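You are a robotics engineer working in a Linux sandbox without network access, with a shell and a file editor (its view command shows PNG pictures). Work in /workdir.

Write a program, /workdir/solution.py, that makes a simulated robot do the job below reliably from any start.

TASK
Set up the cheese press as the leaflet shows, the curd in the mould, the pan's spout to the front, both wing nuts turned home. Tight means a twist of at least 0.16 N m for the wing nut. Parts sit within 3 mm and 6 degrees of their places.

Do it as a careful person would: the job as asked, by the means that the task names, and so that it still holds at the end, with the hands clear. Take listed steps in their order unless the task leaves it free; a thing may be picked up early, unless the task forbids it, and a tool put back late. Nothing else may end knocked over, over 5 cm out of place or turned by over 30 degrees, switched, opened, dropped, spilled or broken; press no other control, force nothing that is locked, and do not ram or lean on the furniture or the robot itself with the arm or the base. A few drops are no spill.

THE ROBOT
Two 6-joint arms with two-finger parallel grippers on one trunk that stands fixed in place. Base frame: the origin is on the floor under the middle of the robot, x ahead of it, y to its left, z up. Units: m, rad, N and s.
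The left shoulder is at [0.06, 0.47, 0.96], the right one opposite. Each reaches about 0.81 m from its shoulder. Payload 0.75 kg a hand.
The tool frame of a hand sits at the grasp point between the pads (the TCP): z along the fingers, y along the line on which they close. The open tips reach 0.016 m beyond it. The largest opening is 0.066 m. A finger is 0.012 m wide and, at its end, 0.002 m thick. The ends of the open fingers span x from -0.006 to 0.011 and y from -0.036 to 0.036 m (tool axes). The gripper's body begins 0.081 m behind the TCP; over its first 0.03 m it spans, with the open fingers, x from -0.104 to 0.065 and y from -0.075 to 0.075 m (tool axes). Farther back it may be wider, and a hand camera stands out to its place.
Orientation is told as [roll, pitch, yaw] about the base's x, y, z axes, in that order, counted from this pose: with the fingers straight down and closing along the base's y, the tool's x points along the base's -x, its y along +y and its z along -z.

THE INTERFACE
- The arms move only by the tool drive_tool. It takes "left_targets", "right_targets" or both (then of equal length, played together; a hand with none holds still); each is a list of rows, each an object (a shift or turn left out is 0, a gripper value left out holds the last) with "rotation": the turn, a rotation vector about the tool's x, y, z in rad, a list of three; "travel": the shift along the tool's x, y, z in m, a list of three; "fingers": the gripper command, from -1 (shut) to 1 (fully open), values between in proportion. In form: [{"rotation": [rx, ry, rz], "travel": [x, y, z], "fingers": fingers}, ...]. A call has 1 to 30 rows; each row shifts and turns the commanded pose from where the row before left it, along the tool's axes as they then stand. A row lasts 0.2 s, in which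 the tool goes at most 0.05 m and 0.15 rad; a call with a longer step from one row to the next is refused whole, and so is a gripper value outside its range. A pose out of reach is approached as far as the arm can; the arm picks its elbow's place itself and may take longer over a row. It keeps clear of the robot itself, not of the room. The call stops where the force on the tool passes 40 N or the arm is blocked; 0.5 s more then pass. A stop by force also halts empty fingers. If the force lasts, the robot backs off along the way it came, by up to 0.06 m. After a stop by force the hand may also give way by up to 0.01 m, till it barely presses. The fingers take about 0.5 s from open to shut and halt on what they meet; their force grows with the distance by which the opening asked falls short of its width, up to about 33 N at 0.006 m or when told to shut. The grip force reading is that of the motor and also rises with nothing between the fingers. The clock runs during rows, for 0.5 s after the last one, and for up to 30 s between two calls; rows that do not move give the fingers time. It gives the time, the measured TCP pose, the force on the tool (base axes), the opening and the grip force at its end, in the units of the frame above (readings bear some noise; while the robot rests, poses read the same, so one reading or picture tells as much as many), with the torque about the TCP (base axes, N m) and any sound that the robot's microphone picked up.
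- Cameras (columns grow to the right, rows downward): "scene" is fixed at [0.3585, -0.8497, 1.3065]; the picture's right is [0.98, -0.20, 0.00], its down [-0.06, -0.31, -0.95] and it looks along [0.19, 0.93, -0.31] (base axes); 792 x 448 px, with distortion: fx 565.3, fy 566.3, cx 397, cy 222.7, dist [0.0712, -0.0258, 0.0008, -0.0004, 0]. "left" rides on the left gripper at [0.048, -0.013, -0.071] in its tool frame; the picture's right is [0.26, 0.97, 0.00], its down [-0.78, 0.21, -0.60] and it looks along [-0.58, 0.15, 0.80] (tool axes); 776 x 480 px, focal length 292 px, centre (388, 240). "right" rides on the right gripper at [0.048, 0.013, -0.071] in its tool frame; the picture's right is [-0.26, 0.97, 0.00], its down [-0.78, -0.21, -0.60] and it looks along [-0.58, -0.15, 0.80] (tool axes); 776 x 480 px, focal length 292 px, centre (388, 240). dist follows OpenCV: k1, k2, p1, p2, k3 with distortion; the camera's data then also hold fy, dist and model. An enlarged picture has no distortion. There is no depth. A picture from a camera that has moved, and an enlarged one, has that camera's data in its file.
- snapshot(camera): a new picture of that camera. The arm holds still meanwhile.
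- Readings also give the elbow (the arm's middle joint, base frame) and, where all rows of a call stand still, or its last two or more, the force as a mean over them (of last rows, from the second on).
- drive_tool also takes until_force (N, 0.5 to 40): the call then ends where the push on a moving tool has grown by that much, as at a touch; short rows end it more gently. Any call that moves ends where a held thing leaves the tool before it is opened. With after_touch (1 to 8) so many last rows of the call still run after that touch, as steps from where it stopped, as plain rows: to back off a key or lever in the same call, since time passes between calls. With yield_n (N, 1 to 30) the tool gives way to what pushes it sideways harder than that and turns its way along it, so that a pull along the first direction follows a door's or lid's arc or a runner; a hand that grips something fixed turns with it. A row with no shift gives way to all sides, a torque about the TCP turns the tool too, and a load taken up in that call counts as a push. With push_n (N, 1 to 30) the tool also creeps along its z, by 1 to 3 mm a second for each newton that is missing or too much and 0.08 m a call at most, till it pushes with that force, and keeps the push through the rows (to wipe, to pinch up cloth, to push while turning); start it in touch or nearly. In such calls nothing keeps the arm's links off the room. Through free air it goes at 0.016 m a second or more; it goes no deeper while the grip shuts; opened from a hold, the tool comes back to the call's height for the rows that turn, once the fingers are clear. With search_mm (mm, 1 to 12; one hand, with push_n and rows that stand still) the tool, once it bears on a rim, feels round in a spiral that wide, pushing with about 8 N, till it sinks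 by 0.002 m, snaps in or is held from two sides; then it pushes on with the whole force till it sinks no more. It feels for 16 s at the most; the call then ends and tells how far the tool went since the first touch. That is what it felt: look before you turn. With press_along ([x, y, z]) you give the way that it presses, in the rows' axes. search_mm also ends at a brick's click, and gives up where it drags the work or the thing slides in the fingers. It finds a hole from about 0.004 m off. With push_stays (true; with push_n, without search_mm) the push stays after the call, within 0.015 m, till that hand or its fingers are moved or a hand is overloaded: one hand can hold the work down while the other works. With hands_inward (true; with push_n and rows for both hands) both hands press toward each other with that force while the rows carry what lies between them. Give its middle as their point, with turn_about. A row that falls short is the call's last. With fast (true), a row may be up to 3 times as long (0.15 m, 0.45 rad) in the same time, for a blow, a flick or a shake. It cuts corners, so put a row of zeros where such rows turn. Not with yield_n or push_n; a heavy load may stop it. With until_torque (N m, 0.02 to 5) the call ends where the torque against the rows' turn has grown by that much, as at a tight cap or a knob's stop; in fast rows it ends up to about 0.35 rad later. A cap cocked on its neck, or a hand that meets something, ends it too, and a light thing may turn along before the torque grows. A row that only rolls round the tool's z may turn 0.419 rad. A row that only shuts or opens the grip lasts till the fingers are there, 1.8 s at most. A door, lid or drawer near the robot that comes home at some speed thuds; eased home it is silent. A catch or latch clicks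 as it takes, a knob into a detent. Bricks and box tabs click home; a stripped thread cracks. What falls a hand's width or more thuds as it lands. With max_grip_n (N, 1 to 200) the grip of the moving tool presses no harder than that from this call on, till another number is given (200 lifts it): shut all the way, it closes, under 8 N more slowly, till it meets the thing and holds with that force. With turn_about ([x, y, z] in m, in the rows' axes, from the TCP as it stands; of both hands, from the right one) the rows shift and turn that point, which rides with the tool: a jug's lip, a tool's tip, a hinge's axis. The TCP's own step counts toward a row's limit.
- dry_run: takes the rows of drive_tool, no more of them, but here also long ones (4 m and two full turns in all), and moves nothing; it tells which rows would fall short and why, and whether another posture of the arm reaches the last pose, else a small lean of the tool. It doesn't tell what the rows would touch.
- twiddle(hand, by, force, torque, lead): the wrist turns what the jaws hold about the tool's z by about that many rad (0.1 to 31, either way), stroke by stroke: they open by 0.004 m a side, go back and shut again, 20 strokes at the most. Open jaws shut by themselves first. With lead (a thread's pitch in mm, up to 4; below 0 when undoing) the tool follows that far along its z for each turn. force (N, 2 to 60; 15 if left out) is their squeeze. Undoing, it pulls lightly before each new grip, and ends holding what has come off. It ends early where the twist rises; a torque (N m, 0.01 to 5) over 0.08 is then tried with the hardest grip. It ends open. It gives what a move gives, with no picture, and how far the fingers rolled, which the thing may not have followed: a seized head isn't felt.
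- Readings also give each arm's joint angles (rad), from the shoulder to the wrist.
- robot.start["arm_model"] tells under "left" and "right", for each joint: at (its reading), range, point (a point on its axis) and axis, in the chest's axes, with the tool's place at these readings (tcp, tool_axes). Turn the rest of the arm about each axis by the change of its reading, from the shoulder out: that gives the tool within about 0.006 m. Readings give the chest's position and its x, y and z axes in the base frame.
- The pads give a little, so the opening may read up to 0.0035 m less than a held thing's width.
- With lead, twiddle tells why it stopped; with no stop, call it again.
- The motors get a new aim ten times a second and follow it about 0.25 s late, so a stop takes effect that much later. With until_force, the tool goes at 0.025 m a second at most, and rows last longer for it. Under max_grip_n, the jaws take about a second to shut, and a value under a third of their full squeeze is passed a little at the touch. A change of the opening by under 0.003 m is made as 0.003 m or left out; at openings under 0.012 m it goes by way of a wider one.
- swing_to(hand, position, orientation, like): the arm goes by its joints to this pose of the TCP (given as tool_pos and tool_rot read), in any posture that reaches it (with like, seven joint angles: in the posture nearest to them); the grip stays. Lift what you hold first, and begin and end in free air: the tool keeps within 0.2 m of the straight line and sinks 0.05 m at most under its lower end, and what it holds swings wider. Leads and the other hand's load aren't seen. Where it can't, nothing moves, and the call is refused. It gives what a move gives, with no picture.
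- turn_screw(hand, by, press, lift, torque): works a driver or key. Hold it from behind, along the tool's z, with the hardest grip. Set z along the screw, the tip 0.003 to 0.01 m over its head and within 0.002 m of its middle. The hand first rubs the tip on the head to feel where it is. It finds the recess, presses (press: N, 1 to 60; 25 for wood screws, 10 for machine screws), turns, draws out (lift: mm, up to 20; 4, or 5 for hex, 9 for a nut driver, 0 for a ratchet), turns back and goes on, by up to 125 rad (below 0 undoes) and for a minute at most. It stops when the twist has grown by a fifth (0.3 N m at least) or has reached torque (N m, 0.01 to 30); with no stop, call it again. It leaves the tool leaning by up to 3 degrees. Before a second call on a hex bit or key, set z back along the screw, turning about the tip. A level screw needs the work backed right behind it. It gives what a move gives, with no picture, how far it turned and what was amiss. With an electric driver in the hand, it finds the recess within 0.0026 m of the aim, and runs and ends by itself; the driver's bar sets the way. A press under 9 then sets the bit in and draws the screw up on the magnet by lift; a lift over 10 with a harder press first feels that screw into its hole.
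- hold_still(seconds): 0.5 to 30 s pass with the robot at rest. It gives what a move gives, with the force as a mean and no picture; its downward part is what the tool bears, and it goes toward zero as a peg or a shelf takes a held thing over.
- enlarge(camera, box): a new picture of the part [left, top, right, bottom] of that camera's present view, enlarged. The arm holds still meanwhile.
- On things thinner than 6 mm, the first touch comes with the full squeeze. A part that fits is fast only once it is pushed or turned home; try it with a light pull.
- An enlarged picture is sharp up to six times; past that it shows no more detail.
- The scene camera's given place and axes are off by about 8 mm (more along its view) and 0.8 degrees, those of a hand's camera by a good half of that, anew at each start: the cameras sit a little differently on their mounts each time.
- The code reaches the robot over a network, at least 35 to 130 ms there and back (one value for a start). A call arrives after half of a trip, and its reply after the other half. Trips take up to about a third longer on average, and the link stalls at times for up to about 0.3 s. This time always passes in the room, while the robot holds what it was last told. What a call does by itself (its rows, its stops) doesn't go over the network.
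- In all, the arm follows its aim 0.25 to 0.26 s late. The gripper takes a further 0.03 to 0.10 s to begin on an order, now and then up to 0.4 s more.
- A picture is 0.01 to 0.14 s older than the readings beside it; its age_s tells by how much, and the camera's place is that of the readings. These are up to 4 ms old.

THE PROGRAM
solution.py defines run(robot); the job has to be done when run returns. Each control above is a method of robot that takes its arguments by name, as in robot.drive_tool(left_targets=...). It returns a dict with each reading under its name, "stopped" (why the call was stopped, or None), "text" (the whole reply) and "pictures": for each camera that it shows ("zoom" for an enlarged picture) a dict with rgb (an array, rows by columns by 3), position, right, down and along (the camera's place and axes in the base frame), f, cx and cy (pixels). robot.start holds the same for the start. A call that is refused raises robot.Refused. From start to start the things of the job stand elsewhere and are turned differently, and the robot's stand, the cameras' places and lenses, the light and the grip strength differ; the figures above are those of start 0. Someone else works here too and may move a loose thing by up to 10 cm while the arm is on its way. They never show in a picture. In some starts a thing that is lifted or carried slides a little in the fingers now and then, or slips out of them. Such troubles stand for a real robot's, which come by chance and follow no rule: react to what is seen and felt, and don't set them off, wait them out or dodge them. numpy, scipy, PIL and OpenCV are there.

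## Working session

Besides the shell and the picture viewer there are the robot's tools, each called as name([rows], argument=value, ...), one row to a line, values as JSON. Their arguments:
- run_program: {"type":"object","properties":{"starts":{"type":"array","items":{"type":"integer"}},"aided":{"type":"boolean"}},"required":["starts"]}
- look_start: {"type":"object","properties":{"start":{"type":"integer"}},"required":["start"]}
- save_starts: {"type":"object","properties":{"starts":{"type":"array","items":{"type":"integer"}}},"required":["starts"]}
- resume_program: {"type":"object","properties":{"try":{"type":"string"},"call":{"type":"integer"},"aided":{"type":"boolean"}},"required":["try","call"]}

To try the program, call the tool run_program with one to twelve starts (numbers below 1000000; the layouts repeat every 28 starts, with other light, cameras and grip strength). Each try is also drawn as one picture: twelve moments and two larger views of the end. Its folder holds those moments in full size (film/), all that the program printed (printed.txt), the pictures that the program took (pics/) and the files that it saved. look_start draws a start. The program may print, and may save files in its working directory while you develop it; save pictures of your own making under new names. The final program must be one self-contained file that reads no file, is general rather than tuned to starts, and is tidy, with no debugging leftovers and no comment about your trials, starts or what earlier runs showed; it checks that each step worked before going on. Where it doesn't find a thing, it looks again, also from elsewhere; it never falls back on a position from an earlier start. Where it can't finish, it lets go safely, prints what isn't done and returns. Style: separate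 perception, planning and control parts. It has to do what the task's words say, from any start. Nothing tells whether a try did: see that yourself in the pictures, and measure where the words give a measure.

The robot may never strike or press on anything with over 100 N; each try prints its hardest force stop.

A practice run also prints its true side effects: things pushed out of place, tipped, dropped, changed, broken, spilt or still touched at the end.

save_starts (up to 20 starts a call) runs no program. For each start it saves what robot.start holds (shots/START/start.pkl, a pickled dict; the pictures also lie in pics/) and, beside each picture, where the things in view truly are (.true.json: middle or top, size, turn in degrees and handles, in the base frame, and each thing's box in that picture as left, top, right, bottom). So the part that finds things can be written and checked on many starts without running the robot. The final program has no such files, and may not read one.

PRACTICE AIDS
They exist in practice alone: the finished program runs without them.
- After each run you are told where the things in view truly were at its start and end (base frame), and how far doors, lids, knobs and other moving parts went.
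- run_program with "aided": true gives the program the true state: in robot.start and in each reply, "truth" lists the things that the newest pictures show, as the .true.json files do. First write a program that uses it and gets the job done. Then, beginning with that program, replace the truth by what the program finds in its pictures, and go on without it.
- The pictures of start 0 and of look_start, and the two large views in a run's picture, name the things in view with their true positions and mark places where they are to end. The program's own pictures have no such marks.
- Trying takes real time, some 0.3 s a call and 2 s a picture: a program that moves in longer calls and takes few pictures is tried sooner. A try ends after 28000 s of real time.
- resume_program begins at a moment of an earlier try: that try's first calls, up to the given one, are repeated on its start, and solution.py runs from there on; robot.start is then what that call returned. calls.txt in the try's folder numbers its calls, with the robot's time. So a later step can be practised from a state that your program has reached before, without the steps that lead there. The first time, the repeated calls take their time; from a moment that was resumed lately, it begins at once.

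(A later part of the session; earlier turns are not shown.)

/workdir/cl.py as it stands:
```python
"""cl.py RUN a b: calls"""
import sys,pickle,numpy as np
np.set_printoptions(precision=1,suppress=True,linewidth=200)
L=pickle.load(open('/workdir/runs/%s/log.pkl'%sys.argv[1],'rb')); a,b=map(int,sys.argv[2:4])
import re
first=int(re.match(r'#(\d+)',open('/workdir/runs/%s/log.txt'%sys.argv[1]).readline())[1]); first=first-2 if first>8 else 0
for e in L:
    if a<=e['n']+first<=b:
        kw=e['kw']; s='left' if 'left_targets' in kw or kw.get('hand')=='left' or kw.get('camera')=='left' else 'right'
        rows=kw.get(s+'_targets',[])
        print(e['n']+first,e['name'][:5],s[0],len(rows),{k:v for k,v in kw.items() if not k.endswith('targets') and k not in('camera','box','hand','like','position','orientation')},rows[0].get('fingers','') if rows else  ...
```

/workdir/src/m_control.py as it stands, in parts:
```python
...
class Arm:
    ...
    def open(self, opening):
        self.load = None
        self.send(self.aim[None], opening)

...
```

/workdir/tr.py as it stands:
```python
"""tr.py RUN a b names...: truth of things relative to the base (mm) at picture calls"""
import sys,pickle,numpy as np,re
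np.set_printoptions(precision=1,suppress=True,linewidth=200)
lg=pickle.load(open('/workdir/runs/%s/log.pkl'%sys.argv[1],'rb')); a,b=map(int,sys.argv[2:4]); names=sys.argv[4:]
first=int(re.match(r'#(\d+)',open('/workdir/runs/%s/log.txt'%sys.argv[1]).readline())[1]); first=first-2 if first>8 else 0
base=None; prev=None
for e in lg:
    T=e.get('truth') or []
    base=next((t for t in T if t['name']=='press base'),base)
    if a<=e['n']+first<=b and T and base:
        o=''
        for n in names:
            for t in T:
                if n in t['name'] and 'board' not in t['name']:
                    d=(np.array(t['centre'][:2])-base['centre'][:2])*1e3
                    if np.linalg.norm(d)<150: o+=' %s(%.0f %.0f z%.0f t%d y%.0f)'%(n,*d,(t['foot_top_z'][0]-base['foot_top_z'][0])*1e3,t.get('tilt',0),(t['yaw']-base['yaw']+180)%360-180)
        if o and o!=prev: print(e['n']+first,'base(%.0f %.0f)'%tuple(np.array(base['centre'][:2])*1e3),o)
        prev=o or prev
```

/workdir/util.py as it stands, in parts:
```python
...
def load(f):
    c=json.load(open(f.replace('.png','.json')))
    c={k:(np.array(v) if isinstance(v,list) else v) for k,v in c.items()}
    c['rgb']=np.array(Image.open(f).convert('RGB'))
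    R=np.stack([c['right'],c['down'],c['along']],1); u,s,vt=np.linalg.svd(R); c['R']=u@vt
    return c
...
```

```bash
cd /workdir; cat src/g_plan.py
```

```text
# ======================================================================================
# PLANNING
# ======================================================================================

CHANCE = np.random.default_rng(0)


class NoWay(Trouble):
    """No plan was found."""


# ---- Room for the hand, and postures that suit the arm ----------------------------------

@dataclass
class Probe:
    """A hand, with points all over it and its load, and the least margin that they have to keep."""
    shape: Shape
    points: np.ndarray
    least: float

    def margins(self, points):
        """The finger tips may come nearest to other things."""
        return np.maximum(np.minimum(0.1 * (FINGER_TIP[2] - points[..., 2]), 8 * MM), self.least)


@functools.lru_cache(64)
def hand_probe(opening):
    shape = hand_shape(opening)
    tips = np.concatenate([blade.skin(4 * MM) for blade in shape.solids[:2]])
    return Probe(shape, np.concatenate([tips[tips[:, 2] > 0], *[blade.skin(10 * MM) for blade in shape.solids[:2]],
                                        *[solid.skin(22 * MM) for solid in shape.solids[2:]]]), 0.2 * MM)


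def travel_probe(opening, load=None):
    """The hand with what it holds, all with one margin."""
    hand = hand_probe(round(opening, 3))
    points = hand.points[::2]
    if load:
        shape = load.thing.kind.shape
        points = np.r_[points, carry(load.pose, shape.skin(max(6 * MM, shape.radius / 8)))]
    return Probe(hand.shape, points, 15 * MM)


def tightness(margin, distance):
    """One where a margin is just kept, more where it is not."""
    return (margin + 3 * MM) / np.maximum(distance + 3 * MM, 1e-5)


class Room:
    """Everything that an arm has to keep clear of."""
    FAR, LIMB_RADIUS, LIMB_MARGIN = 0.06, 0.035, 0.012
    LIMB = np.outer(np.linspace(0, FOREARM, 11), Z)
    ROD_POINTS = np.stack(combinations([-ROD_X, ROD_X], [0], np.arange(ROD_TOP - 3 * MM, 0.04, -0.012)), 1)
    PEDESTAL = Lathe([(0, -100), (110, -100), (110, 60), (0, 60)])

    def __init__(self, world, arms, without=(), more=()):
        self.world = world
        self.solids = [Placed(solid, pose) for shape, pose in [*world.bodies(without), *more] for solid in shape.solids]
        self.solids += [Placed(self.PEDESTAL, shift(arm.shoulder)) for arm in arms]
        self.rods = carry(world.base.pose, self.ROD_POINTS)
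        self.bounds = np.array([(solid.corners.min(0) - self.FAR, solid.corners.max(0) + self.FAR) for solid in self.solids])

    def distance(self, points, floor=True):
        flat = points.reshape(-1, 3)
        x, y, z = flat.T.copy()
        nearest = np.minimum(self.world.room_behind(flat), 0.2)
        if floor:
            nearest = np.minimum(nearest, z - self.world.height)
        involved = ((self.bounds[:, 0] < flat.max(0)) & (self.bounds[:, 1] > flat.min(0))).all(1)
        for index in np.flatnonzero(involved):
            low, high = self.bounds[index]
            near = np.flatnonzero((z < high[2]) & (x > low[0]) & (x < high[0]) & (y > low[1]) & (y < high[1]))
            nearest[near] = np.minimum(nearest[near], self.solids[index].distance(flat[near]))
        return nearest.reshape(points.shape[:-1])

    def crowding(self, arm, postures, probe):
        """For each posture the worst tightness. The thin rods are also held against the whole hand."""
        _, fore, _, tool = link_poses(arm.shoulder, postures)
        distance = self.distance(np.concatenate([carry(fore, self.LIMB), carry(tool, probe.points)], -2))
        limb, hand = np.split(distance, [len(self.LIMB)], -1)
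        rods = carry(invert(tool), self.rods)
        near, gaps = (abs(rods - [0, 0, -0.09]) < 0.14).all(-1), np.ones(rods.shape[:-1])
        gaps[near] = probe.shape.distance(rods[near]) - 4 * MM
        return np.max([tightness(self.LIMB_MARGIN, limb - self.LIMB_RADIUS).max(-1),
                       tightness(probe.margins(probe.points), hand).max(-1), tightness(probe.margins(rods), gaps).max(-1)], 0)


def ramp(value, start, end):
    """Zero at the start, one at the end and infinite beyond."""
    share = (value - start) / (end - start)
    return np.where(share <= 1, np.maximum(share, 0) ** 2, np.inf)


def strain(q):
    """The cost of a posture: the arm is steered best away from its limits and from stretched joints."""
    slack = np.minimum(q - JOINT_RANGE[0], JOINT_RANGE[1] - q).min(-1)
    return (2 * ramp(q[..., 2], 1.1, 0.52) + ramp(q[..., 2], 2.3, 2.7) + ramp(q[..., 4], 0.6, 0.25)
            + ramp(slack, 0.25, 0.06) + 0.5 * ramp(abs(q[..., 3]), 0.8, 2.1) + 0.02 * q[..., 5] ** 2)


def strain_along(postures):
    """The strain of a move through postures, which must not lie on both sides of a joint's gap."""
    return np.where(abs(np.diff(postures, axis=-2)).max((-1, -2)) < 1.2, strain(postures).max(-1), np.inf)


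def cheapest_route(starts, ends, costs, true_cost):
    """A cheap route from the first node to the last, and its cost.

    The costs of the links are estimates; a link's true cost is asked for only when it is on the most promising route.
    The longer the search takes, the more readily it makes do with the best route that it knows.
    """
    usable = np.isfinite(costs)
    last = max(starts.max(), ends.max())
    graph = csr_matrix((costs[usable] + 1e-6, (starts[usable], ends[usable])), shape=(last + 1, last + 1))
    true_cost, best, least = functools.cache(true_cost), None, np.inf
    for rounds in range(1500):
        totals, before = dijkstra(graph, indices=0, return_predecessors=True)
        if least <= totals[last] * (1 + rounds / 400):
            break
        route = [last]
        while route[0]:
            route.insert(0, before[route[0]])
        for link in itertools.pairwise(route):
            graph[link] = true_cost(*link) + 1e-6
        cost = sum(true_cost(*link) for link in itertools.pairwise(route))
        best, least = (route, cost) if cost < least else (best, least)
    return best, least


# ---- Paths ------------------------------------------------------------------------------

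PARKED = np.array([-0.2, -0.8, 1.85, 0, 1.8, 0])


def waypoints(arm, start, goal):
    """Postures that may lie on a way between two others: round each of them, mixtures of both, and drawn in."""
    near = []
    up, back, home = combinations([0, 0.025, 0.06, 0.12, 0.2, 0.28], [0, 0.04, 0.1], [0, 0.06, 0.15])
    for end in (start, goal):
        tool = tool_pose(arm.shoulder, end)
        inward = unit((arm.shoulder - place_of(tool)) * [1, 1, 0])
        near.append(arm.posture(shift(np.outer(up, Z) + np.outer(home, inward) - np.outer(back, tool[:3, 2])) @ tool)[1:])
        near.append(end + CHANCE.normal([0, -0.3, 0, 0, 0, 0], [0.2, 0.2, 0.25, 0.3, 0.4, 0.5], (40, 6)))
    mixed = start + CHANCE.choice([0, 0.5, 1], (150, 6)) * (goal - start)
    mixed[:, 1:3] += CHANCE.uniform([-0.9, -0.4], [0, 0.5], (150, 2))
    mixed[100:, 3:5] = CHANCE.uniform([-1, 0.5], [1, 1.9], (50, 2))
    drawn_in = [np.r_[end[0], PARKED[1:3], wrist[3:]] for end in (start, goal) for wrist in (end, PARKED)]
    postures = np.concatenate([*near, mixed, drawn_in, [PARKED * arm.mirror]])
    return postures[np.isfinite(strain(postures))]


def plan_path(room, arm, goal):
    """Postures through which the arm gets to a goal. Near its ends the path may be as tight as they are.

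    A load is kept low and over the counter where that can be done.
    """
    world, probe = room.world, travel_probe(arm.opening, arm.load)
    nodes = np.concatenate([[arm.q], waypoints(arm, arm.q, goal), [goal]])
    crowding = room.crowding(arm, nodes, probe)
    tips, ends_room = place_of(tool_pose(arm.shoulder, nodes[[0, -1]])), 0.9 / crowding[[0, -1]] - 0.02
    reach = np.array([0.6, 0.6, 0.45, 0.2, 0.2, 0.08])
    lengths = cdist(nodes * reach, nodes * reach)

    def unease(postures, crowding):
        places = place_of(tool_pose(arm.shoulder, postures))
        away = cdist(places, tips)
        wanted, needed = (ends_room + 10 * away).min(1).clip(0.1, 1), (ends_room + 2 * away).min(1).clip(0.1, 0.6)
        costs = 3 * (crowding.clip(0.35, 1.5) - 0.35) + 100 * np.maximum(wanted - 1 / crowding, 0)
        costs[1 / crowding < needed] = np.inf
        if arm.load:
            margin = (places[:, :2] - [world.front, world.side]).min(1)
            costs += 6 * (1 - margin / 0.06).clip(0, 2) + 3 * (places[:, 2] - world.height)
        return costs

    def true_cost(a, b):
        postures = np.linspace(nodes[a], nodes[b], 3 + int(lengths[a, b] / 0.012))[1:-1]
        for sample in (postures[::6], postures):
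            costs = unease(sample, room.crowding(arm, sample, probe))
            if np.isinf(costs).any():
                break
        return 0.04 + lengths[a, b] * (1 + costs.mean())

    costs = unease(nodes, crowding)
    costs[[0, -1]] = costs[[0, -1]].clip(0, 2)
    starts, ends = combinations(np.arange(len(nodes) - 1), np.arange(1, len(nodes)))
    estimates = 0.04 + (lengths[starts, ends] + 1e-6) * (1.25 + 0.4 * (costs[starts] + costs[ends]))
    route, _ = cheapest_route(starts, ends, estimates, true_cost)
    if route is None:
        raise NoWay(f"no free way for the {arm.side} arm")
    return nodes[route[1:]]


def plan_view(room, arms, points, directions, distance):
    """The arm and posture from which an empty hand best sees some points, from about a distance and one of some directions."""
    azimuth, lean, stretch = combinations(circle(24), np.arange(-75, 76, 15) * DEG, [1, 1.3, 1.7])
    hands, sight, options = leaning(azimuth, lean), unit(np.array([-0.3, 0, 1])), []
    for arm in arms:
        eyes = points.mean(0) - carry(hands, sight) * (distance * stretch)[:, None]
        postures = arm.posture(shift(eyes - carry(hands, place_of(arm.mount))) @ hands)
        askew = 1 + (carry(hands, sight) @ unit(np.atleast_2d(directions)).T).min(1)
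        costs = strain(postures) + 6 * askew + stretch + 0.1 * norm(postures - arm.q, axis=1)
        options += [(cost, arm, q) for cost, q in zip(costs, postures) if np.isfinite(cost)]
    best, least = None, np.inf
    for cost, arm, q in sorted(options, key=lambda option: option[0]):
        if cost > least:
            break
        eye = place_of(tool_pose(arm.shoulder, q) @ arm.mount)
        cost += 6 * (np.min([solid.entry(eye, points - eye) for solid in room.solids], 0) < 0.97).mean()
        if cost < least and room.crowding(arm, q, travel_probe(FULL_OPENING)) < 0.5:
            best, least = (arm, q), cost
    if best is None:
        raise NoWay("no place to look from")
    return best


# ---- Grips ------------------------------------------------------------------------------

FINGER_PLAY, CURD_GRIP = 14 * MM, 4
APPROACH = 45 * MM
LEANS, BACKHANDED = np.arange(-110, 111, 10) * DEG, np.array([-150, -135, -120, 120, 135, 150]) * DEG


@dataclass
class Grip:
    """The tool's pose in the frame of a thing, how wide the thing is there, and whether the thing is already held so."""
    tool: np.ndarray
    width: float
    cost: float = 0.0
    held: bool = False

    @property
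    def opening(self):
        return round(min(self.width + FINGER_PLAY, FULL_OPENING), 3)


def pinches(x, y, z, width, depth, azimuth=0.0, leans=LEANS, cost=0.0):
    """Grips with level jaws on a point of a thing, the finger tips reaching some depth past it."""
    points = np.stack(np.broadcast_arrays(x, y, z + 0 * leans), 1) * MM
    tools = shift(points) @ leaning(azimuth, leans) @ shift(depth * MM * Z - FINGER_TIP)
    return [Grip(tool, width * MM, cost + 0.2 * lean ** 2) for tool, lean in zip(tools, leans)]


def wall_pinches(radius, z, width, depth, bearings, cost=0.0):
    return [grip for bearing in bearings for side in (-1, 1) for grip in pinches(
        radius * math.cos(bearing), radius * math.sin(bearing), z, width, depth, bearing + side * math.pi / 2,
        LEANS[abs(LEANS) < 1.1], cost)]


GRIPS = {
    PAN: wall_pinches(58.2, 14, 3.6, 5, np.arange(-45, 226, 15) * DEG),
    GRID: wall_pinches(51, 25, 4, 5, [0]) + wall_pinches(42.8, 10.5, 4.4, 1, circle(24)[2:-1], cost=3),
    MOULD: wall_pinches(38, 69, 3.3, 6, [0]),
    CURD: pinches(0, 0, 47, 60, 5),
    FOLLOWER: pinches(0, 0, 22, 18, 5),
    PUSHER: pinches(0, 0, 38, 36, 6) + pinches(0, 0, 57, 12, 3, cost=1) + pinches(0, 0, 28, 36, 6, leans=BACKHANDED),
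    BAR: [grip for x in (-30, 0, 30) for grip in pinches(x, 0, 14, 36, 6, cost=abs(x) / 40)],
    SPRING: pinches(0, 0, 20, 17.4, 5) + pinches(0, 0, 30, 17.4, 5, cost=0.2),
    WASHER: pinches(0, 0, 3, 28, 4) + pinches(0, 0, 0.4 + 5 * abs(np.sin(LEANS)) + 4 * np.cos(LEANS), 28, 4, cost=0.5),
    NUT: pinches(0, 0, 18.5, 46, 4, math.pi / 2) + pinches(0, 0, 18.5, 46, 2, math.pi / 2, cost=1)
    + pinches(0, 0, 18.5, 46, 4, math.pi / 2, BACKHANDED),
}


@functools.cache
def symmetries(kind):
    turns = turn(Z, circle(round(2 * math.pi / kind.period) if kind.period else 24))
    flipped = shift(kind.shape.centre) @ UPSIDE_DOWN @ shift(-kind.shape.centre)
    return np.concatenate([turns, turns @ flipped]) if kind.reversible else turns


@functools.cache
def grips_for(kind):
    """The grips in which the open hand stays out of the thing itself, and the camera far enough off to see past it."""
    eyes = place_of(np.array([*CAMERA_MOUNT.values()]))
    return [grip for grip in GRIPS[kind] if kind.shape.distance(carry(grip.tool, eyes)).min() > 30 * MM
            and kind.shape.distance(carry(grip.tool, hand_probe(grip.opening).points)).min() > -0.5 * MM]


# ---- Carrying a thing to its place, if need be by way of the counter and the other hand ----

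@dataclass
class Spot:
    """Where a thing is taken or let go, how far it travels up from there, and the cost of using the place.

    A spot with a giver lies in the air: there that arm hands the thing to the other.
    """
    pose: np.ndarray
    rise: float = 0.03
    cost: float = 0.0
    final: bool = False
    giver: "Arm" = None


@dataclass
class Visit:
    """A hand at a spot, with its grip as seen in the spot's frame."""
    arm: "Arm"
    spot: Spot
    grip: Grip
    cost: float


def visit_tools(spot, tools, steps=1):
    """The poses of a visit: the empty hand moves along its fingers, the loaded one straight up or down."""
    shares = np.linspace(0, 1, steps + 1)[:, None]
    tools = tools[..., None, :, :]
    return np.concatenate([tools @ shift(-APPROACH * shares[:0:-1] * Z), shift(spot.rise * shares * Z) @ tools], -3)


def visit_strain(arm, spot, tools, floor):
    """The strain of visits; it ignores all obstacles but the floor."""
    costs = np.full(tools.shape[:-2], np.inf)
    likely = (abs(tools[..., 2, 1]) < 0.4) & (tools[..., 2, 2] < 0.4)
    likely &= norm(place_of(tools) - WRIST_TO_TCP * tools[..., :3, 2] - arm.shoulder, axis=-1) < 0.6
    if spot.giver:
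        outward = np.sign(arm.shoulder[1])
        likely &= ((tools[..., 1, 3] - spot.pose[1, 3]) * outward > 0.025) & (tools[..., 1, 2] * outward < -0.55)
    likely[likely] = carry(tools[likely], HAND_CORNERS)[..., 2].min(-1) > floor
    if likely.any():
        costs[likely] = strain_along(arm.posture(visit_tools(spot, tools[likely])))
    return costs


def best_visit(room, arm, spot, kind, grip):
    """The best of the alike grips that a thing's symmetry offers at a spot, or None.

    A hold cannot be chosen any more, so it may do with less room, and its finger tips may touch down first.
    """
    variants = symmetries(kind) @ grip.tool
    costs = visit_strain(arm, spot, spot.pose @ variants, room.world.height)
    steps, best = 2 + int(spot.rise / 0.025), None
    pose, limit = (shift(2.5 * MM * Z) @ spot.pose, 1.5) if grip.held else (spot.pose, 1.0)
    for index in np.argsort(costs)[:np.isfinite(costs).sum()]:
        if best and best.cost < costs[index] + 0.7:
            break
        postures = arm.posture(visit_tools(spot, pose @ variants[index], steps))
        crowding = room.crowding(arm, postures[:steps + 1], hand_probe(grip.opening)).max()
        if crowding < limit:
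            crowding = max(crowding, room.crowding(arm, postures[steps:], hand_probe(grip.width)).max())
        cost = costs[index] + 2 * ramp(crowding, 0.4, limit)
        if cost < (best.cost if best else np.inf):
            best = Visit(arm, spot, Grip(variants[index], grip.width), cost)
    return best


def starting_spots(thing, rise):
    """Where a thing lies, and poses a little turned from that, into which the closing jaws would push it."""
    kind, spots = thing.kind, [Spot(thing.pose, rise)]
    axes = {BAR: 12 * thing.pose[:3, 0], NUT: 12 * thing.pose[:3, 2], GRID: 22 * Z, PUSHER: 20 * Z, SPRING: 20 * Z}
    if kind in axes:
        pivot = shift(carry(thing.pose @ GRIPS[kind][len(LEANS) // 2].tool, FINGER_TIP - 5 * MM * Z))
        spots += [Spot(pivot @ turn(axes[kind], way * DEG) @ invert(pivot) @ thing.pose, rise, 2) for way in (-1, 1)]
    return spots


def stagings(world, thing, keep_out=(), rests=None):
    """Free and level places on and between the boards where a thing can be put down, most of them where both arms get."""
    kind, spots = thing.kind, []
    others = Room(world, [], [thing, *world.all(BOARD)], keep_out)
    skin = CHANCE.permutation(kind.shape.skin(kind.shape.radius / 5))[:60]
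    farthest = np.max([board.corners[:, :2].max(0) for board in world.all(BOARD)], 0)
    for rest in rests or kind.rests:
        count = 8000 if kind.shape.radius > 0.05 else 2500
        poses = turn(Z, CHANCE.uniform(0, 2 * math.pi, count)) @ rest @ shift(-kind.shape.centre)
        poses[:, 0, 3] += world.front + CHANCE.uniform(0.02, CHANCE.choice([0.2, 0.42], count))
        poses[:, 1, 3] += CHANCE.normal(0, CHANCE.choice([0.1, 0.4], count))
        centres = carry(poses, kind.shape.centre)
        stand = centres[:, None] + (carry(poses, skin) - centres[:, None]) * (0.4 if kind is BAR else 1)
        stand += 6 * MM * unit((stand - centres[:, None]) * [1, 1, 0])
        grounds = world.ground(stand.reshape(-1, 3)).reshape(count, -1)
        poses[:, 2, 3] += grounds[:, 0] - carry(poses[0], kind.shape.corners)[:, 2].min()
        margins = (stand[..., :2] - [world.front, world.side]).min((1, 2))
        chosen = (np.ptp(grounds, axis=1) < MM) & (margins > 0.012) & (centres[:, :2] < farthest).all(1)
        poses, margins = poses[chosen], margins[chosen]
        points = carry(poses, skin)
        level = world.ground(points.reshape(-1, 3)).reshape(len(poses), -1).max(1) < points[..., 2].min(1) + MM
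        costs = ramp(others.distance(points, floor=False).min(1), 0.04, 0.012) + ramp(margins, 0.06, 0.012)
        costs += 2 * (rest is ON_ITS_SIDE and not kind.period)
        usable = level & np.isfinite(costs)
        spots += [Spot(pose, cost=cost) for pose, cost in zip(poses[usable], costs[usable])][:500]
    return [spots[index] for index in CHANCE.permutation(len(spots))]


def meeting_places(world, arms, thing):
    """Where else a thing can go from hand to hand: the long bar in the air, a small thing on top of the seated bar."""
    if thing.kind is not BAR:
        along, yaw = combinations([-0.05, -0.027, 0.027, 0.05], circle(12)[:6 if thing.kind.period else 1])
        poses = world.base.pose @ shift(np.outer(along, X) + BAR_TOP * Z) @ turn(Z, yaw)
        return [Spot(pose, cost=3) for pose in poses if any(part.kind is BAR for part in world.press)]
    ahead, aside, up, yaw = combinations([0.04, 0.08, 0.13], [-0.12, -0.06, 0, 0.06, 0.12], [0.07, 0.14, 0.22, 0.29],
                                         np.array([70, 90, 110]) * DEG)
    poses = shift(np.stack([world.front + ahead, aside, world.height + up], 1)) @ turn(Z, yaw)
    gaps = Room(world, arms, [thing]).distance(carry(poses, thing.kind.shape.skin(0.012))).min(1)
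    costs = 1 + 3 * up + ramp(gaps, 0.05, 0.025)
    return [Spot(pose, cost=cost, giver=arm) for pose, cost in zip(poses, costs) if np.isfinite(cost) for arm in arms]


LEG_COST = 4.0


def plan_transfer(world, arms, thing, goals, rise=0.03):
    """The visits in which a thing is taken and put down, in turn, until it is at one of the goals.

    If an arm already holds the thing, the first visit is the one in which it is put down.
    """
    room, kind = Room(world, arms, [thing]), thing.kind
    holder = next((arm for arm in arms if arm.load), None)
    grips = grips_for(kind) + ([Grip(invert(holder.load.pose), holder.load.width, np.inf, True)] if holder else [])
    variants = symmetries(kind) @ np.array([grip.tool for grip in grips])[:, None]
    hands = list(itertools.product(arms, grips))
    fees, sides = LEG_COST + np.array([grip.cost for _, grip in hands]), np.arange(len(hands)) // len(grips)

    starts = [] if holder else starting_spots(thing, rise)

    def solve(stops):
        """The nodes are the outset, the spots, the hands with each grip, and the end."""
        spots = [None, *starts, *stops]
        first_hand, end = len(spots), len(spots) + len(hands)
        visit = functools.cache(lambda spot, hand: best_visit(
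            room, hands[hand - first_hand][0], spots[spot], kind, hands[hand - first_hand][1]))
        strains = np.array([np.concatenate([visit_strain(arm, spot, spot.pose @ variants, world.height).min(1)
                                            for arm in arms]) for spot in spots[1:]]) + 0.3
        spot_costs, finals = np.array([spot.cost for spot in spots[1:]]), np.array([spot.final for spot in spots[1:]])
        givers = np.array([arms.index(spot.giver) if spot.giver else -1 for spot in spots[1:]])
        at, by = np.nonzero(np.isfinite(strains))
        no_taking, no_putting = finals[at] | (givers[at] == sides[by]), (at < len(starts)) | (givers[at] == 1 - sides[by])
        links = [(1 + at, first_hand + by, np.where(no_taking, np.inf, strains[at, by] + fees[by])),
                 (first_hand + by, 1 + at, np.where(no_putting, np.inf, strains[at, by] + spot_costs[at])),
                 *[([1 + index], [end], [0]) for index in np.flatnonzero(finals)],
                 *[([0], [1 + index], [spot.cost]) for index, spot in enumerate(starts)]]
        if holder:
            links.append(([0], [first_hand + (arms.index(holder) + 1) * len(grips) - 1], [0]))

        def true_cost(a, b):
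            if a == 0 or b == end:
                return spots[b].cost if b < first_hand else 0
            found = visit(min(a, b), max(a, b))
            return found.cost + (fees[b - first_hand] if a < b else spots[b].cost) if found else np.inf

        route, cost = cheapest_route(*joined(links), true_cost)
        return route and [visit(*sorted(link)) for link in itertools.pairwise(route[1:-1])], cost

    visits, cost = solve(goals)
    if cost > (1 if holder else 2) * LEG_COST + 3:
        spots, meetings = stagings(world, thing), meeting_places(world, arms, thing)
        visits, cost = solve(goals + meetings + spots[:len(spots) * 8 // max(8, len(grips))])
        if not visits:
            visits, cost = solve(goals + meetings + spots)
    if not visits:
        raise NoWay(f"no way to bring the {kind.name} to its place")
    return visits


def plan_sightings(room, arm, tool, points, pitches):
    """Two postures round a tool pose from which the camera sees some points past the fingers and their load."""
    bearing, away, up, pitch = combinations(circle(12), [0.025, 0.05, 0.09, 0.16], [0.005, 0.03, 0.07], pitches)
    offsets = turn(Z, bearing)[:, :3, 0] * away[:, None] + np.outer(up, Z)
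    postures = np.r_[[arm.posture(tool)], arm.posture(shift(offsets) @ tool @ turn(Y, pitch))]
    postures = postures[np.isfinite(strain(postures)) & (abs(postures - postures[0]).max(1) < 1)]
    crowding = room.crowding(arm, postures, travel_probe(arm.opening, arm.load))
    costs, sights = strain(postures) + 2 * ramp(crowding, 0.45, max(0.9, 1.01 * crowding[0])), []
    for index, place in enumerate(tool_pose(arm.shoulder, postures)):
        view = blank_view(place @ arm.mount)
        hiding = [(fingers_shape(arm.opening), place), (arm.load.thing.kind.shape, place @ arm.load.pose)]
        costs[index] += 8 * norm(place_of(place) - place_of(tool)) - 6 * math.sqrt(view.shows(points, hiding).mean())
        sights.append(unit(points.mean(0) - view.eye))
    first = costs.argmin()
    second = (costs - 4 * norm(np.array(sights) - sights[first], axis=1).clip(0, 0.45)).argmin()
    return sorted(postures[[first, second]], key=lambda posture: norm(posture - arm.q))
```

```bash
cd /workdir; for s in 2 9; do grep -n "step3:curd" runs/032_start$s/log.txt | head -2; done; python3 lg.py 032_start2 0 400 -a | awk '/fit step3/{f=1} f{print; n++} n>24{exit}'; python3 lg.py 032_start9 0 400 -a | awk '/fit step3/{f=1} f{print; n++} n>24{exit}'
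```

```text
130:#160 t242 r486  checkpoint 159 fit  step3:curd
131:#160 t242 r486  fit  step3:curd
133:#160 t228 r447  checkpoint 159 fit  step3:curd
134:#160 t228 r447  fit  step3:curd
#160 t242 r486 fit step3:curd
#160 t242 r492 plan_transfer -> [<left lean 10 az 0 at [362 471 926] c0.0> <left lean 9 az 1 at [381 140 982] c1.5 FINAL>] 6s
#160 t242 r492 take curd[362 471 954] t0 <left lean 10 az 0 at [362 471 926] c0.0>
  f57 t curd .46 0.9 0.4 -2.9 | -0 0 0
  f58 t curd .41 -0.2 -0.1 0.5 | 0 0 -0
#166 t255 r513 settle 1 [-0.5 0.78 -0.35]
#167 t257 r516 shut -> 58.1 F [-0.9 -0.4 1.5]
#168 t259 r520 plan_transfer -> [<left lean 10 az -43 at [381 140 982] c0.5 FINAL>] 1s
#168 t259 r520 run left curd off [-19.1 332.4 0.2]
  f59 s press .54 0.1 0.5 0.3 | 0 -0 0
#175 t275 r557 settle 2 [-0.32 -0.3 -1 ]
  f60 t mould .47 -0.4 -0.2 0.5 | 0 0 0
#176 t275 r559 HOVER [-0.4 -0.3] TRUE (-4 4) z105 t22 y41
#183 t286 r585 settle 4 [-0.32 -0.1 -0.1 ]
  f61 t mould .42 0.1 0.0 -0.0 | -0 0 -0
#184 t286 r586 HOVER [-0.3 -0 ] TRUE (-1 1) z110 t10 y38
#188 t293 r602 check_seat left curd off [0 0 0]
  f62 o curd .48 -4.6 -0.0 -2.8 | 0 -0 -0
#189 t293 r603 centre_curd 
  f63 s press .36 -0.8 0.3 -0.9 | -0 -0 -0
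  f64 t mould .28 5.2 3.6 -0.0 | 0 0 -0
  f65 t curd .52 -0.7 -0.2 -0.0 | 0 -0 -0
#191 t297 r617 slide mould[385 144 989] t0 [-4 -3 0] y0 [0.01 0 -0 ]
#191 t297 r617 plan_transfer -> [<left lean 9 az -29 at [385 144 952] c0.2> <left lean 9 az -29 at [381 141 952] c0.4 FINAL>] 0s
  f66 t mould .09 0.1 -6.2 0.6 | 4 -3 0
#160 t228 r447 fit step3:curd
#160 t228 r452 plan_transfer -> [<left lean 19 az 0 at [345 489 926] c0.0> <left lean 20 az -56 at [417 137 988] c0.5 FINAL>] 6s
#160 t228 r452 take curd[345 489 954] t0 <left lean 19 az 0 at [345 489 926] c0.0>
  f69 t curd .52 1.4 -0.1 -2.3 | -1 0 0
  f70 t curd .43 0.1 0.1 0.4 | -0 -0 0
#166 t241 r470 settle 1 [0.71 -0.14 -0.87]
#167 t242 r471 shut -> 62.4 F [-1.9 -0.1 3.3]
#168 t244 r476 plan_transfer -> [<left lean 20 az -56 at [417 137 983] c0.6 FINAL>] 1s
#168 t244 r476 run left curd off [-70.7 353.2 -1.2]
  f71 s press .42 0.1 -0.4 -0.1 | 0 0 0
#176 t263 r519 settle 3 [-0.02 0.12 0.54]
  f72 t mould .55 0.3 1.1 -0.1 | -0 0 0
#177 t263 r521 HOVER [0.3 -0.6] TRUE (-3 4) z107 t12 y17
#181 t270 r536 check_seat left curd off [0 0 0]
  f73 o curd .60 -3.8 5.7 -1.3 | 0 1 0
#182 t270 r538 centre_curd 
  f74 s press .15 -0.2 0.1 0.3 | -0 0 0
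#184 t274 r553 !! centre_curd Lost the base was lost from sight
#184 t274 r553 find_again base[417 137 1035] t0
#184 t274 r553 look_round 
  f75 s press .29 -0.4 0.3 0.5 | -0 -0 -0
  f76 s press .26 -3.8 -3.2 1.2 | -0 0 0
#219 t331 r691 !! find_again Trouble the base is nowhere to be seen
#219 t331 r691 find_again base[417 137 1035] t0
#219 t331 r691 look_round Exception ignored on flushing sys.stdout:
BrokenPipeError: [Errno 32] Broken pipe
```

```bash
cd /workdir; python3 tr.py 032_start2 165 190 mould curd; python3 cl.py 032_start2 166 188 | cut -c1-150; python3 tr.py 032_start9 165 183 mould curd;  python3 cl.py 032_start9 166 180 | cut -c1-150
```

```text
165 base(381 136)  mould(-1 0 z37 t0 y86)
173 base(381 136)  mould(-1 0 z37 t0 y86) curd(-4 7 z115 t23 y41)
174 base(381 136)  mould(-1 0 z37 t0 y86) curd(-4 5 z102 t22 y41)
175 base(381 136)  mould(-1 0 z37 t0 y86) curd(-4 4 z105 t22 y41)
177 base(381 136)  mould(-1 0 z37 t1 y86) curd(-4 5 z89 t26 y41)
178 base(381 136)  mould(-3 1 z37 t0 y85) curd(-1 2 z73 t37 y40)
179 base(381 136)  mould(-3 1 z37 t0 y85) curd(2 -2 z123 t8 y38)
180 base(381 136)  mould(-3 1 z37 t0 y85) curd(-2 2 z107 t11 y38)
181 base(381 136)  mould(-3 1 z37 t0 y85) curd(-1 1 z111 t10 y38)
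183 base(381 136)  mould(-3 1 z37 t0 y85) curd(-1 1 z110 t10 y38)
185 base(381 136)  mould(-3 1 z37 t0 y85) curd(-1 0 z92 t10 y38)
186 base(381 136)  mould(-2 0 z37 t0 y85) curd(0 -1 z61 t7 y38)
187 base(381 136)  mould(-2 1 z37 t0 y85) curd(-6 1 z37 t0 y41)
188 base(381 136)  mould(-8 4 z81 t1 y85) curd(-6 1 z37 t0 y41)
190 base(381 136)  mould(-70 -86 z26 t91 y-137) curd(-6 1 z37 t0 y41)
166 drive l 5 {}  t255.4 [368.2 467.9 982.3] w66.0 g 0.1 F [0.5, -0.3, 3.5] M [0.09, 0.21, -0.03]  
167 drive l 1 {'max_grip_n': 4} -1.0 t257.1 [368.3 467.8 981.7] w58.1 g 7.4 F [-0.9, -0.4, 1.5] M [-0.06, -0.25, 0.0]  
168 drive l 5 {}  t258.7 [ 368.2  467.9 1010. ] w56.3 g 3.1 F [1.7, 0.5, -7.3] M [-0.04, -0.21, -0.04]  
169 drive l 19 {'fast': True}  t264.9 [ 243.5  211.4 1103.1] w56.4 g 3.2 F [-0.1, -0.1, 0.9] M [-0.17, -0.21, -0.02]  
170 enlar l 0 {}   
171 drive l 21 {'fast': True}  t270.4 [ 239.4   54.6 1125.1] w56.4 g 3.2 F [-3.5, 8.2, -6.8] M [-0.13, -0.12, 0.0]  
172 enlar l 0 {}   
173 drive l 7 {}  t273.1 [ 381.3  134.5 1097.5] w56.3 g 2.6 F [-3.1, 3.0, -2.0] M [0.08, -0.03, 0.03]  
174 drive l 2 {}  t274.0 [ 380.6  133.  1084.9] w56.3 g 2.6 F [9.7, -10.0, 3.3] M [0.07, 0.12, -0.01]  
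175 drive l 2 {}  t275.0 [ 380.5  131.6 1088.1] w56.3 g 2.8 F [0.4, -0.2, -6.2] M [-0.14, -0.23, 0.0]  
176 enlar l 0 {}   
177 drive l 7 {}  t277.1 [ 381.2  132.3 1073.1] w56.3 g 2.7 F [9.0, -9.7, 3.7] M [0.15, 0.09, 0.03]  
178 drive l 8 {}  t279.8 [ 382.7  130.2 1055.5] w59.7 g 5.0 F [5.4, -4.7, 8.8] M [-0.15, -0.16, 0.09]  
179 drive l 9 {}  t282.4 [ 383.   129.9 1101.1] w58.8 g 2.2 F [-5.6, 6.7, -6.9] M [-0.15, -0.11, 0.0]  
180 drive l 2 {}  t283.4 [ 380.5  133.5 1085.9] w58.3 g 2.3 F [1.6, -1.8, 0.5] M [0.13, -0.02, 0.04]  
181 drive l 2 {}  t284.4 [ 381.2  132.6 1089.8] w58.3 g 2.0 F [-3.2, 3.6, -6.4] M [-0.08, -0.17, -0.01]  
182 drive l 2 {}  t285.3 [ 381.1  132.6 1090. ] w58.3 g 1.9 F [6.2, -5.6, 0.5] M [0.05, -0.07, 0.01]  
183 drive l 2 {}  t286.3 [ 380.5  131.8 1089. ] w58.3 g 1.9 F [8.8, -7.9, 3.5] M [0.08, 0.16, -0.03]  
184 enlar l 0 {}   
185 drive l 7 {}  t288.4 [ 380.7  131.4 1070.9] w58.3 g 2.3 F [9.7, -10.7, 2.5] M [0.19, 0.09, -0.03]  
186 drive l 7 {}  t290.4 [ 381.4  131.  1038.8] w58.3 g 1.0 F [7.9, -9.5, 0.9] M [0.17, 0.1, -0.04]  
187 drive l 1 {} 1.0 t291.4 [ 380.8  131.7 1039. ] w65.5 g 0.1 F [1.6, -2.1, -2.6] M [-0.09, -0.16, 0.0]  
188 drive l 6 {}  t293.1 [ 374.5  134.9 1083. ] w65.6 g 0.1 F [1.0, -1.4, -5.9] M [-0.09, -0.17, 0.04]  
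165 base(424 126)  mould(-1 2 z37 t0 y47)
169 base(424 126)  mould(-1 2 z37 t0 y47) curd(45 78 z130 t0 y18)
171 base(424 126)  mould(-1 2 z37 t0 y47)
173 base(424 126)  mould(-1 2 z37 t0 y47) curd(-4 3 z114 t13 y17)
174 base(424 126)  mould(-1 2 z37 t0 y47) curd(-3 4 z103 t13 y17)
175 base(424 126)  mould(-1 2 z37 t0 y47) curd(-3 3 z104 t13 y17)
176 base(424 126)  mould(-1 2 z37 t0 y47) curd(-3 4 z107 t12 y17)
178 base(424 126)  mould(-2 3 z37 t0 y47) curd(-2 4 z92 t11 y17)
179 base(424 126)  mould(-2 3 z37 t0 y47) curd(-3 4 z57 t9 y17)
180 base(424 126)  mould(-2 3 z37 t0 y47) curd(-4 7 z37 t0 y14)
181 base(424 126)  mould(-9 14 z75 t4 y48) curd(-5 7 z37 t0 y13)
182 base(424 126)  mould(-9 14 z76 t4 y48) curd(-5 7 z37 t0 y13)
183 base(424 126)  mould(-16 35 z136 t40 y-173) curd(-5 8 z37 t0 y13)
166 drive l 5 {}  t240.9 [360.3 481.8 988. ] w65.7 g 0.3 F [0.7, 0.6, 3.4] M [0.03, 0.13, -0.06]  
167 drive l 1 {'max_grip_n': 4} -1.0 t241.8 [360.2 481.8 987.3] w62.4 g 1.7 F [-1.9, -0.1, 3.3] M [0.11, 0.0, -0.01]  
168 drive l 5 {}  t243.9 [ 359.8  481.5 1014.6] w57.8 g 2.2 F [1.7, -0.1, -6.3] M [0.01, -0.03, 0.05]  
169 drive l 14 {'fast': True}  t248.2 [ 467.6  199.7 1111.4] w57.8 g 2.4 F [-9.7, 5.1, -8.1] M [-0.14, -0.13, 0.02]  
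170 enlar l 0 {}   
171 drive l 19 {'fast': True}  t253.4 [ 272.4   40.2 1176.8] w57.7 g 2.3 F [-3.1, 7.4, -8.4] M [-0.26, -0.03, -0.03]  
172 enlar l 0 {}   
173 drive l 12 {}  t260.4 [ 418.2  119.9 1104.6] w56.8 g 2.7 F [10.1, -10.2, 3.4] M [0.15, 0.1, -0.02]  
174 drive l 2 {}  t261.4 [ 419.3  121.1 1093.1] w56.8 g 2.3 F [11.0, -9.1, 4.6] M [0.16, 0.09, -0.03]  
175 drive l 2 {}  t262.3 [ 418.8  119.7 1093.7] w56.8 g 2.0 F [2.0, -2.3, -5.5] M [0.07, 0.16, -0.07]  
176 drive l 2 {}  t263.3 [ 418.9  120.9 1097.4] w56.8 g 3.0 F [6.5, -4.7, -1.7] M [0.1, 0.1, -0.02]  
177 enlar l 0 {}   
178 drive l 7 {}  t265.4 [ 420.4  122.2 1081.6] w56.8 g 2.4 F [9.5, -8.5, 1.5] M [0.16, 0.08, -0.04]  
179 drive l 8 {}  t267.5 [ 419.8  122.8 1046.3] w56.8 g 2.8 F [8.4, -7.1, 0.3] M [0.17, 0.1, -0.03]  
180 drive l 1 {} 1.0 t268.5 [ 419.7  122.8 1046.6] w63.1 g 0.0 F [3.6, -3.2, -2.4] M [-0.08, -0.19, 0.04]  
```

```bash
cd /workdir; cat > t67.py <<'E'
import sys,pickle,numpy as np
from scipy.spatial.transform import Rotation as R
np.set_printoptions(precision=0,suppress=True,linewidth=200)
def go(run,a,b,side='left'):
    L=pickle.load(open('runs/%s/log.pkl'%run,'rb')); rot=None; ref=None
    for e in L:
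        if a<=e['n']<=b and e['name']=='drive_tool':
            rows=e['kw'].get(side+'_targets')
            if rot is not None and rows:
                r=rot; tl=[]; sp=[]
                for row in rows:
                    r=r*R.from_rotvec(row.get('rotation',[0,0,0])); v=r.apply(ref); tl.append(np.degrees(np.arccos(np.clip(v[2],-1,1)))); sp.append(np.linalg.norm(row['travel'])/0.2)
                print(run,e['n'],np.array(tl),'vmax %.2f'%max(sp))
            rot=R.from_euler('xyz',e[side+'_tool_rot'])*R.from_rotvec([0,np.pi,0])
            if ref is None: ref=rot.inv().apply([0,0,1])
go('032_start2',167,174); go('032_start9',167,174); go('032_start0',123,130)
E
python3 t67.py; for s in 0 1 2 3 4 5 6 7 8 9 10 11; do python3 lg.py 032_start$s 2>/dev/null | awk '/fit step3/{f=1} f&&/HOVER/{print; exit}'; done
```

```text
032_start2 168 [2. 2. 2. 2. 2.] vmax 0.07
032_start2 169 [ 1.  3. 12. 19. 27. 34. 41. 48. 55. 59. 61. 54. 44. 33. 22. 11.  4.  2.  2.] vmax 0.24
032_start2 171 [ 6. 15. 25. 34. 42. 51. 60. 69. 74. 77. 72. 64. 56. 48. 39. 30. 21. 11.  4.  0.  0.] vmax 0.24
032_start2 173 [1. 1. 1. 1. 1. 1. 1.] vmax 0.19
032_start2 174 [1. 1.] vmax 0.02
032_start9 168 [1. 1. 1. 1. 1.] vmax 0.07
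032_start9 169 [ 1.  2.  4.  7.  9. 11. 12. 13. 11.  7.  3.  1.  2.  2.] vmax 0.19
032_start9 171 [ 3.  4.  6.  7.  8. 12. 19. 26. 33. 40. 45. 47. 41. 31. 21. 11.  4.  1.  1.] vmax 0.24
032_start9 173 [ 4. 10. 16. 20. 22. 16. 11.  6.  2.  1.  3.  3.] vmax 0.23
032_start9 174 [1. 1.] vmax 0.06
032_start0 124 [2. 2. 2. 2. 2.] vmax 0.09
032_start0 125 [1. 1. 1. 1. 1. 1. 1. 1. 1.] vmax 0.23
032_start0 127 [ 2.  8. 13. 16. 17. 19. 22. 24. 26. 29. 30. 31. 25. 17.  8.  3.  3.  3.] vmax 0.22
032_start0 129 [ 4. 11. 16. 18. 19. 21. 23. 24. 25. 20. 14.  7.  3.  1.  1.  1.  1.  1.  1.] vmax 0.20
032_start0 130 [1. 1.] vmax 0.02
#137 t224 r435 HOVER [-0.4 -0.6] TRUE (-2 1) z115 t1 y-15
#239 t432 r816 HOVER [-0 0.7] TRUE (-5 1) z104 t9 y11
#176 t275 r559 HOVER [-0.4 -0.3] TRUE (-4 4) z105 t22 y41
#256 t445 r811 HOVER [0.5 0.1] TRUE (-1 0) z114 t1 y-18
#169 t276 r543 HOVER [-0.3 0.2] TRUE (-5 4) z107 t18 y-49
#189 t319 r653 HOVER [0.1 0.6] TRUE (1 1) z113 t2 y-11
#204 t359 r719 HOVER [-0.2 0.2] TRUE (-4 1) z109 t5 y31
#215 t346 r657 HOVER [-0.7 -0.2] TRUE (0 0) z108 t3 y44
#177 t263 r521 HOVER [0.3 -0.6] TRUE (-3 4) z107 t12 y17
#139 t222 r443 HOVER [0.6 0.1] TRUE (1 1) z116 t0 y-72
```

```bash
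cd /workdir; ls runs/032_start2/pics | sed -n '1,400p' | grep -E '^(16[0-9]|17[0-9]|18[0-9])' | grep png; cat dev.py | head -90; cat sheet.py
```

```text
161_zoom.png
165_zoom.png
168_zoom.png
171_zoom.png
175_zoom.png
177_zoom.png
179_zoom.png
184_zoom.png
186_zoom.png
189_zoom.png
import json, glob, pickle, os, sys, time
from PIL import Image
for _f in sorted(glob.glob('/workdir/src/[a-z]_*.py')): exec(compile(open(_f).read(), _f, 'exec'))
np.set_printoptions(precision=2,suppress=True,linewidth=200)
from sheet import sheet
def picture(f):
    c=json.load(open(f.replace('.png','.json')))
    c={k:(np.array(v) if isinstance(v,list) else v) for k,v in c.items()}
    c['rgb']=np.array(Image.open(f).convert('RGB')); return c
def rawpose(c):
    T=shift(c['position']); u,s,vt=np.linalg.svd(np.stack([c['right'],c['down'],c['along']],1)); T[:3,:3]=u@vt; return T
def draw(view,bodies,scale=1,crop=None,step=None,col=(255,0,255),others=()):
    im=cv2.resize(view.rgb,None,fx=scale,fy=scale,interpolation=cv2.INTER_CUBIC)
    for i,(s,T) in enumerate(bodies):
        P,_=visible_edges(view,s,T,[b for j,b in enumerate(bodies) if j!=i]+list(others),step or s.radius/30)
        for u in (view.project(P)[0]+.5)*scale-.5: cv2.circle(im,(int(u[0]*16),int(u[1]*16)),12,col,-1,cv2.LINE_AA,4)
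    if crop is not None:
        x0,y0,x1,y1=(np.array(crop)*scale).astype(int); im=im[max(0,y0):y1,max(0,x0):x1]
    return im
def measure(make,par,views,poses,spread,reaches=(2,1,.6,.4,.4,.4),fixed=(),sig=3.0,tool_fit=True):
    """fit shape parameters (mm) and one pose per view"""
    par=dict(par); names=[k for k in par if k not in fixed]; poses=[p.copy() for p in poses]; p0=dict(par); tot=np.zeros((len(views),6))
    for reach in reaches:
        rows=[];nv=len(views)
        for i,v in enumerate(views):
            s=(make(i,**par)); T=poses[i]; eye=carry(invert(T),v.eye); step=s.radius/50
            P,D=s.edges(eye,step); Pw=carry(T,P); m=v.shows(Pw,[(s,T)]); piv=shift(carry(T,s.centre))
            tr=trace_edges(v,Pw[m],D[m]@T[:3,:3].T,piv,reach*MM)
            G=np.zeros((m.sum(),len(names)+6*nv)); G[:,len(names)+6*i:len(names)+6*i+6]=tr.gain
            for j,k in enumerate(names):
                for e in (1e-3,-1e-3,1e-4):
                    P2=make(i,**{**par,k:par[k]+e}).edges(eye,step)[0]
                    if P2.shape==P.shape and abs(P2-P).max()<1e-4: G[:,j]=(((P2-P)[m]@T[:3,:3].T)*tr.gain[:,:3]).sum(1)/e; break
                else: print('no jac',k)
            tr.gain=G; rows.append(vars(tr).values())
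        tr=EdgeTrace(*joined(rows)); sp=np.r_[[sig]*len(names),np.tile(spread,nv)]; st=np.zeros(len(sp))
        cur=np.r_[[par[k]-p0[k] for k in names],tot.ravel()]
        for tol in (3,2.5,2,1.5,1.2):
            o,t=matched_edges(tr,st,tol); W=tr.gain.T*t*.3
            H=W@tr.gain+np.diag(sp**-2.); st=np.linalg.solve(H,W@o-cur/sp**2)
        for j,k in enumerate(names): par[k]+=st[j]
        for i in range(nv):
            piv=shift(carry(poses[i],make(i,**par).centre)); d=st[len(names)+6*i:][:6]; tot[i]+=d; poses[i]=piv@nudge(d)@invert(piv)@poses[i]
    sd=np.sqrt(np.diag(np.linalg.inv(H)))
    print(' '.join(f'{k}={par[k]:.2f}({sd[j]:.2f})' for j,k in enumerate(names)),'support %.2f'%t.mean())
    return par,poses
class FakeRobot:
    def __init__(s,start): s.start=pickle.load(open(f'/workdir/shots/{start%28}/start.pkl','rb'))
def truth_of(start): return json.load(open(f'/workdir/shots/{start%28}/pics/000_scene.true.json'))['things']
def load_survey(run,n=16,cal=True):
    start=int(run.split('start')[-1]); rb=FakeRobot(start); arms={s:Arm(rb,s) for s in ('right','left')}
    fs=[f for f in sorted(glob.glob(f'/workdir/runs/{run}/pics/*.png')) if not f.split('/')[-1].startswith('000') and f[:-4].endswith(('left','right'))][:n]
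    shots=[Shot(picture(f),arms[f[:-4].split('_')[-1]]) for f in fs]
    cf=f'/workdir/runs/{run}/cal.pkl'; h=None
    if cal:
        if not os.path.exists(cf):
            for a in arms.values(): calibrate_camera(a,[s for s in shots if s.arm is a])
            for s in shots: s.calibrate()
            h=calibrate_joints(list(arms.values()),shots)[0]
            pickle.dump((h,{k:(a.offsets,a.mount) for k,a in arms.items()}),open(cf,'wb'))
        h,c=pickle.load(open(cf,'rb'))
        for k,a in arms.items(): a.offsets,a.mount=c[k]
        for s in shots: s.calibrate()
    return arms,shots,h
def true_pose(t,height=None):
    """pose with origin at the foot, for upright things"""
    return shift([*t['centre'][:2],t['foot_top_z'][0]])@turn(Z,t['yaw']*DEG)
def measure_shared(make,par,groups,spread,reaches=(2,1,.6,.4,.4,.4),fixed=(),sig=3.0,jit=(3e-4,3e-4,3e-4,1e-3,1e-3,1e-3)):
    """groups: [(views,pose)]; one pose for each group"""
    par=dict(par); names=[k for k in par if k not in fixed]; poses=[g[1].copy() for g in groups]; p0=dict(par); nv=len(groups); tot=np.zeros((nv,6))
    for reach in reaches:
        rows=[]; s=make(**par); step=s.radius/40
        for i,(views,_) in enumerate(groups):
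          for v in views:
            T=poses[i]; eye=carry(invert(T),v.eye)
            P,D=s.edges(eye,step); Pw=carry(T,P); m=v.shows(Pw,[(s,T)]); piv=shift(carry(T,s.centre))
            if m.sum()<10: continue
            tr=trace_edges(v,Pw[m],D[m]@T[:3,:3].T,piv,reach*MM)
            G=np.zeros((m.sum(),len(names)+6*nv)); G[:,len(names)+6*i:len(names)+6*i+6]=tr.gain
            for j,k in enumerate(names):
                for e in (1e-3,-1e-3,1e-4):
                    P2=make(**{**par,k:par[k]+e}).edges(eye,step)[0]
                    if P2.shape==P.shape and abs(P2-P).max()<1e-4: G[:,j]=(((P2-P)[m]@T[:3,:3].T)*tr.gain[:,:3]).sum(1)/e; break
            tr.gain=G; rows.append(vars(tr).values())
        tr=EdgeTrace(*joined(rows)); sp=np.r_[[sig]*len(names),np.tile(spread,nv)]; st=np.zeros(len(sp))
        cur=np.r_[[par[k]-p0[k] for k in names],tot.ravel()]
        for tol in (3,2.5,2,1.5,1.2):
            o,t=matched_edges(tr,st,tol); W=tr.gain.T*t*.3
            H=W@tr.gain+np.diag(sp**-2.); st=np.linalg.solve(H,W@o-cur/sp**2)
        for j,k in enumerate(names): par[k]+=st[j]
import sys
from PIL import Image, ImageDraw
def sheet(files, out, cols=2, scale=1.0):
    ims=[Image.open(f).convert('RGB') if isinstance(f,str) else Image.fromarray(f) for f in files]
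    w=int(max(i.size[0] for i in ims)*scale); h=int(max(i.size[1] for i in ims)*scale)
    W=Image.new('RGB',(cols*w,((len(ims)+cols-1)//cols)*h))
    for i,im in enumerate(ims):
        im=im.resize((int(im.size[0]*scale),int(im.size[1]*scale)),Image.LANCZOS)
        if isinstance(files[i],str): ImageDraw.Draw(im).text((3,3),files[i].split('/')[-1],fill=(255,255,0))
        W.paste(im,((i%cols)*w,(i//cols)*h))
    W.save(out)
if __name__=='__main__':
    sheet(sys.argv[4:], sys.argv[1], int(sys.argv[2]), float(sys.argv[3]))
```

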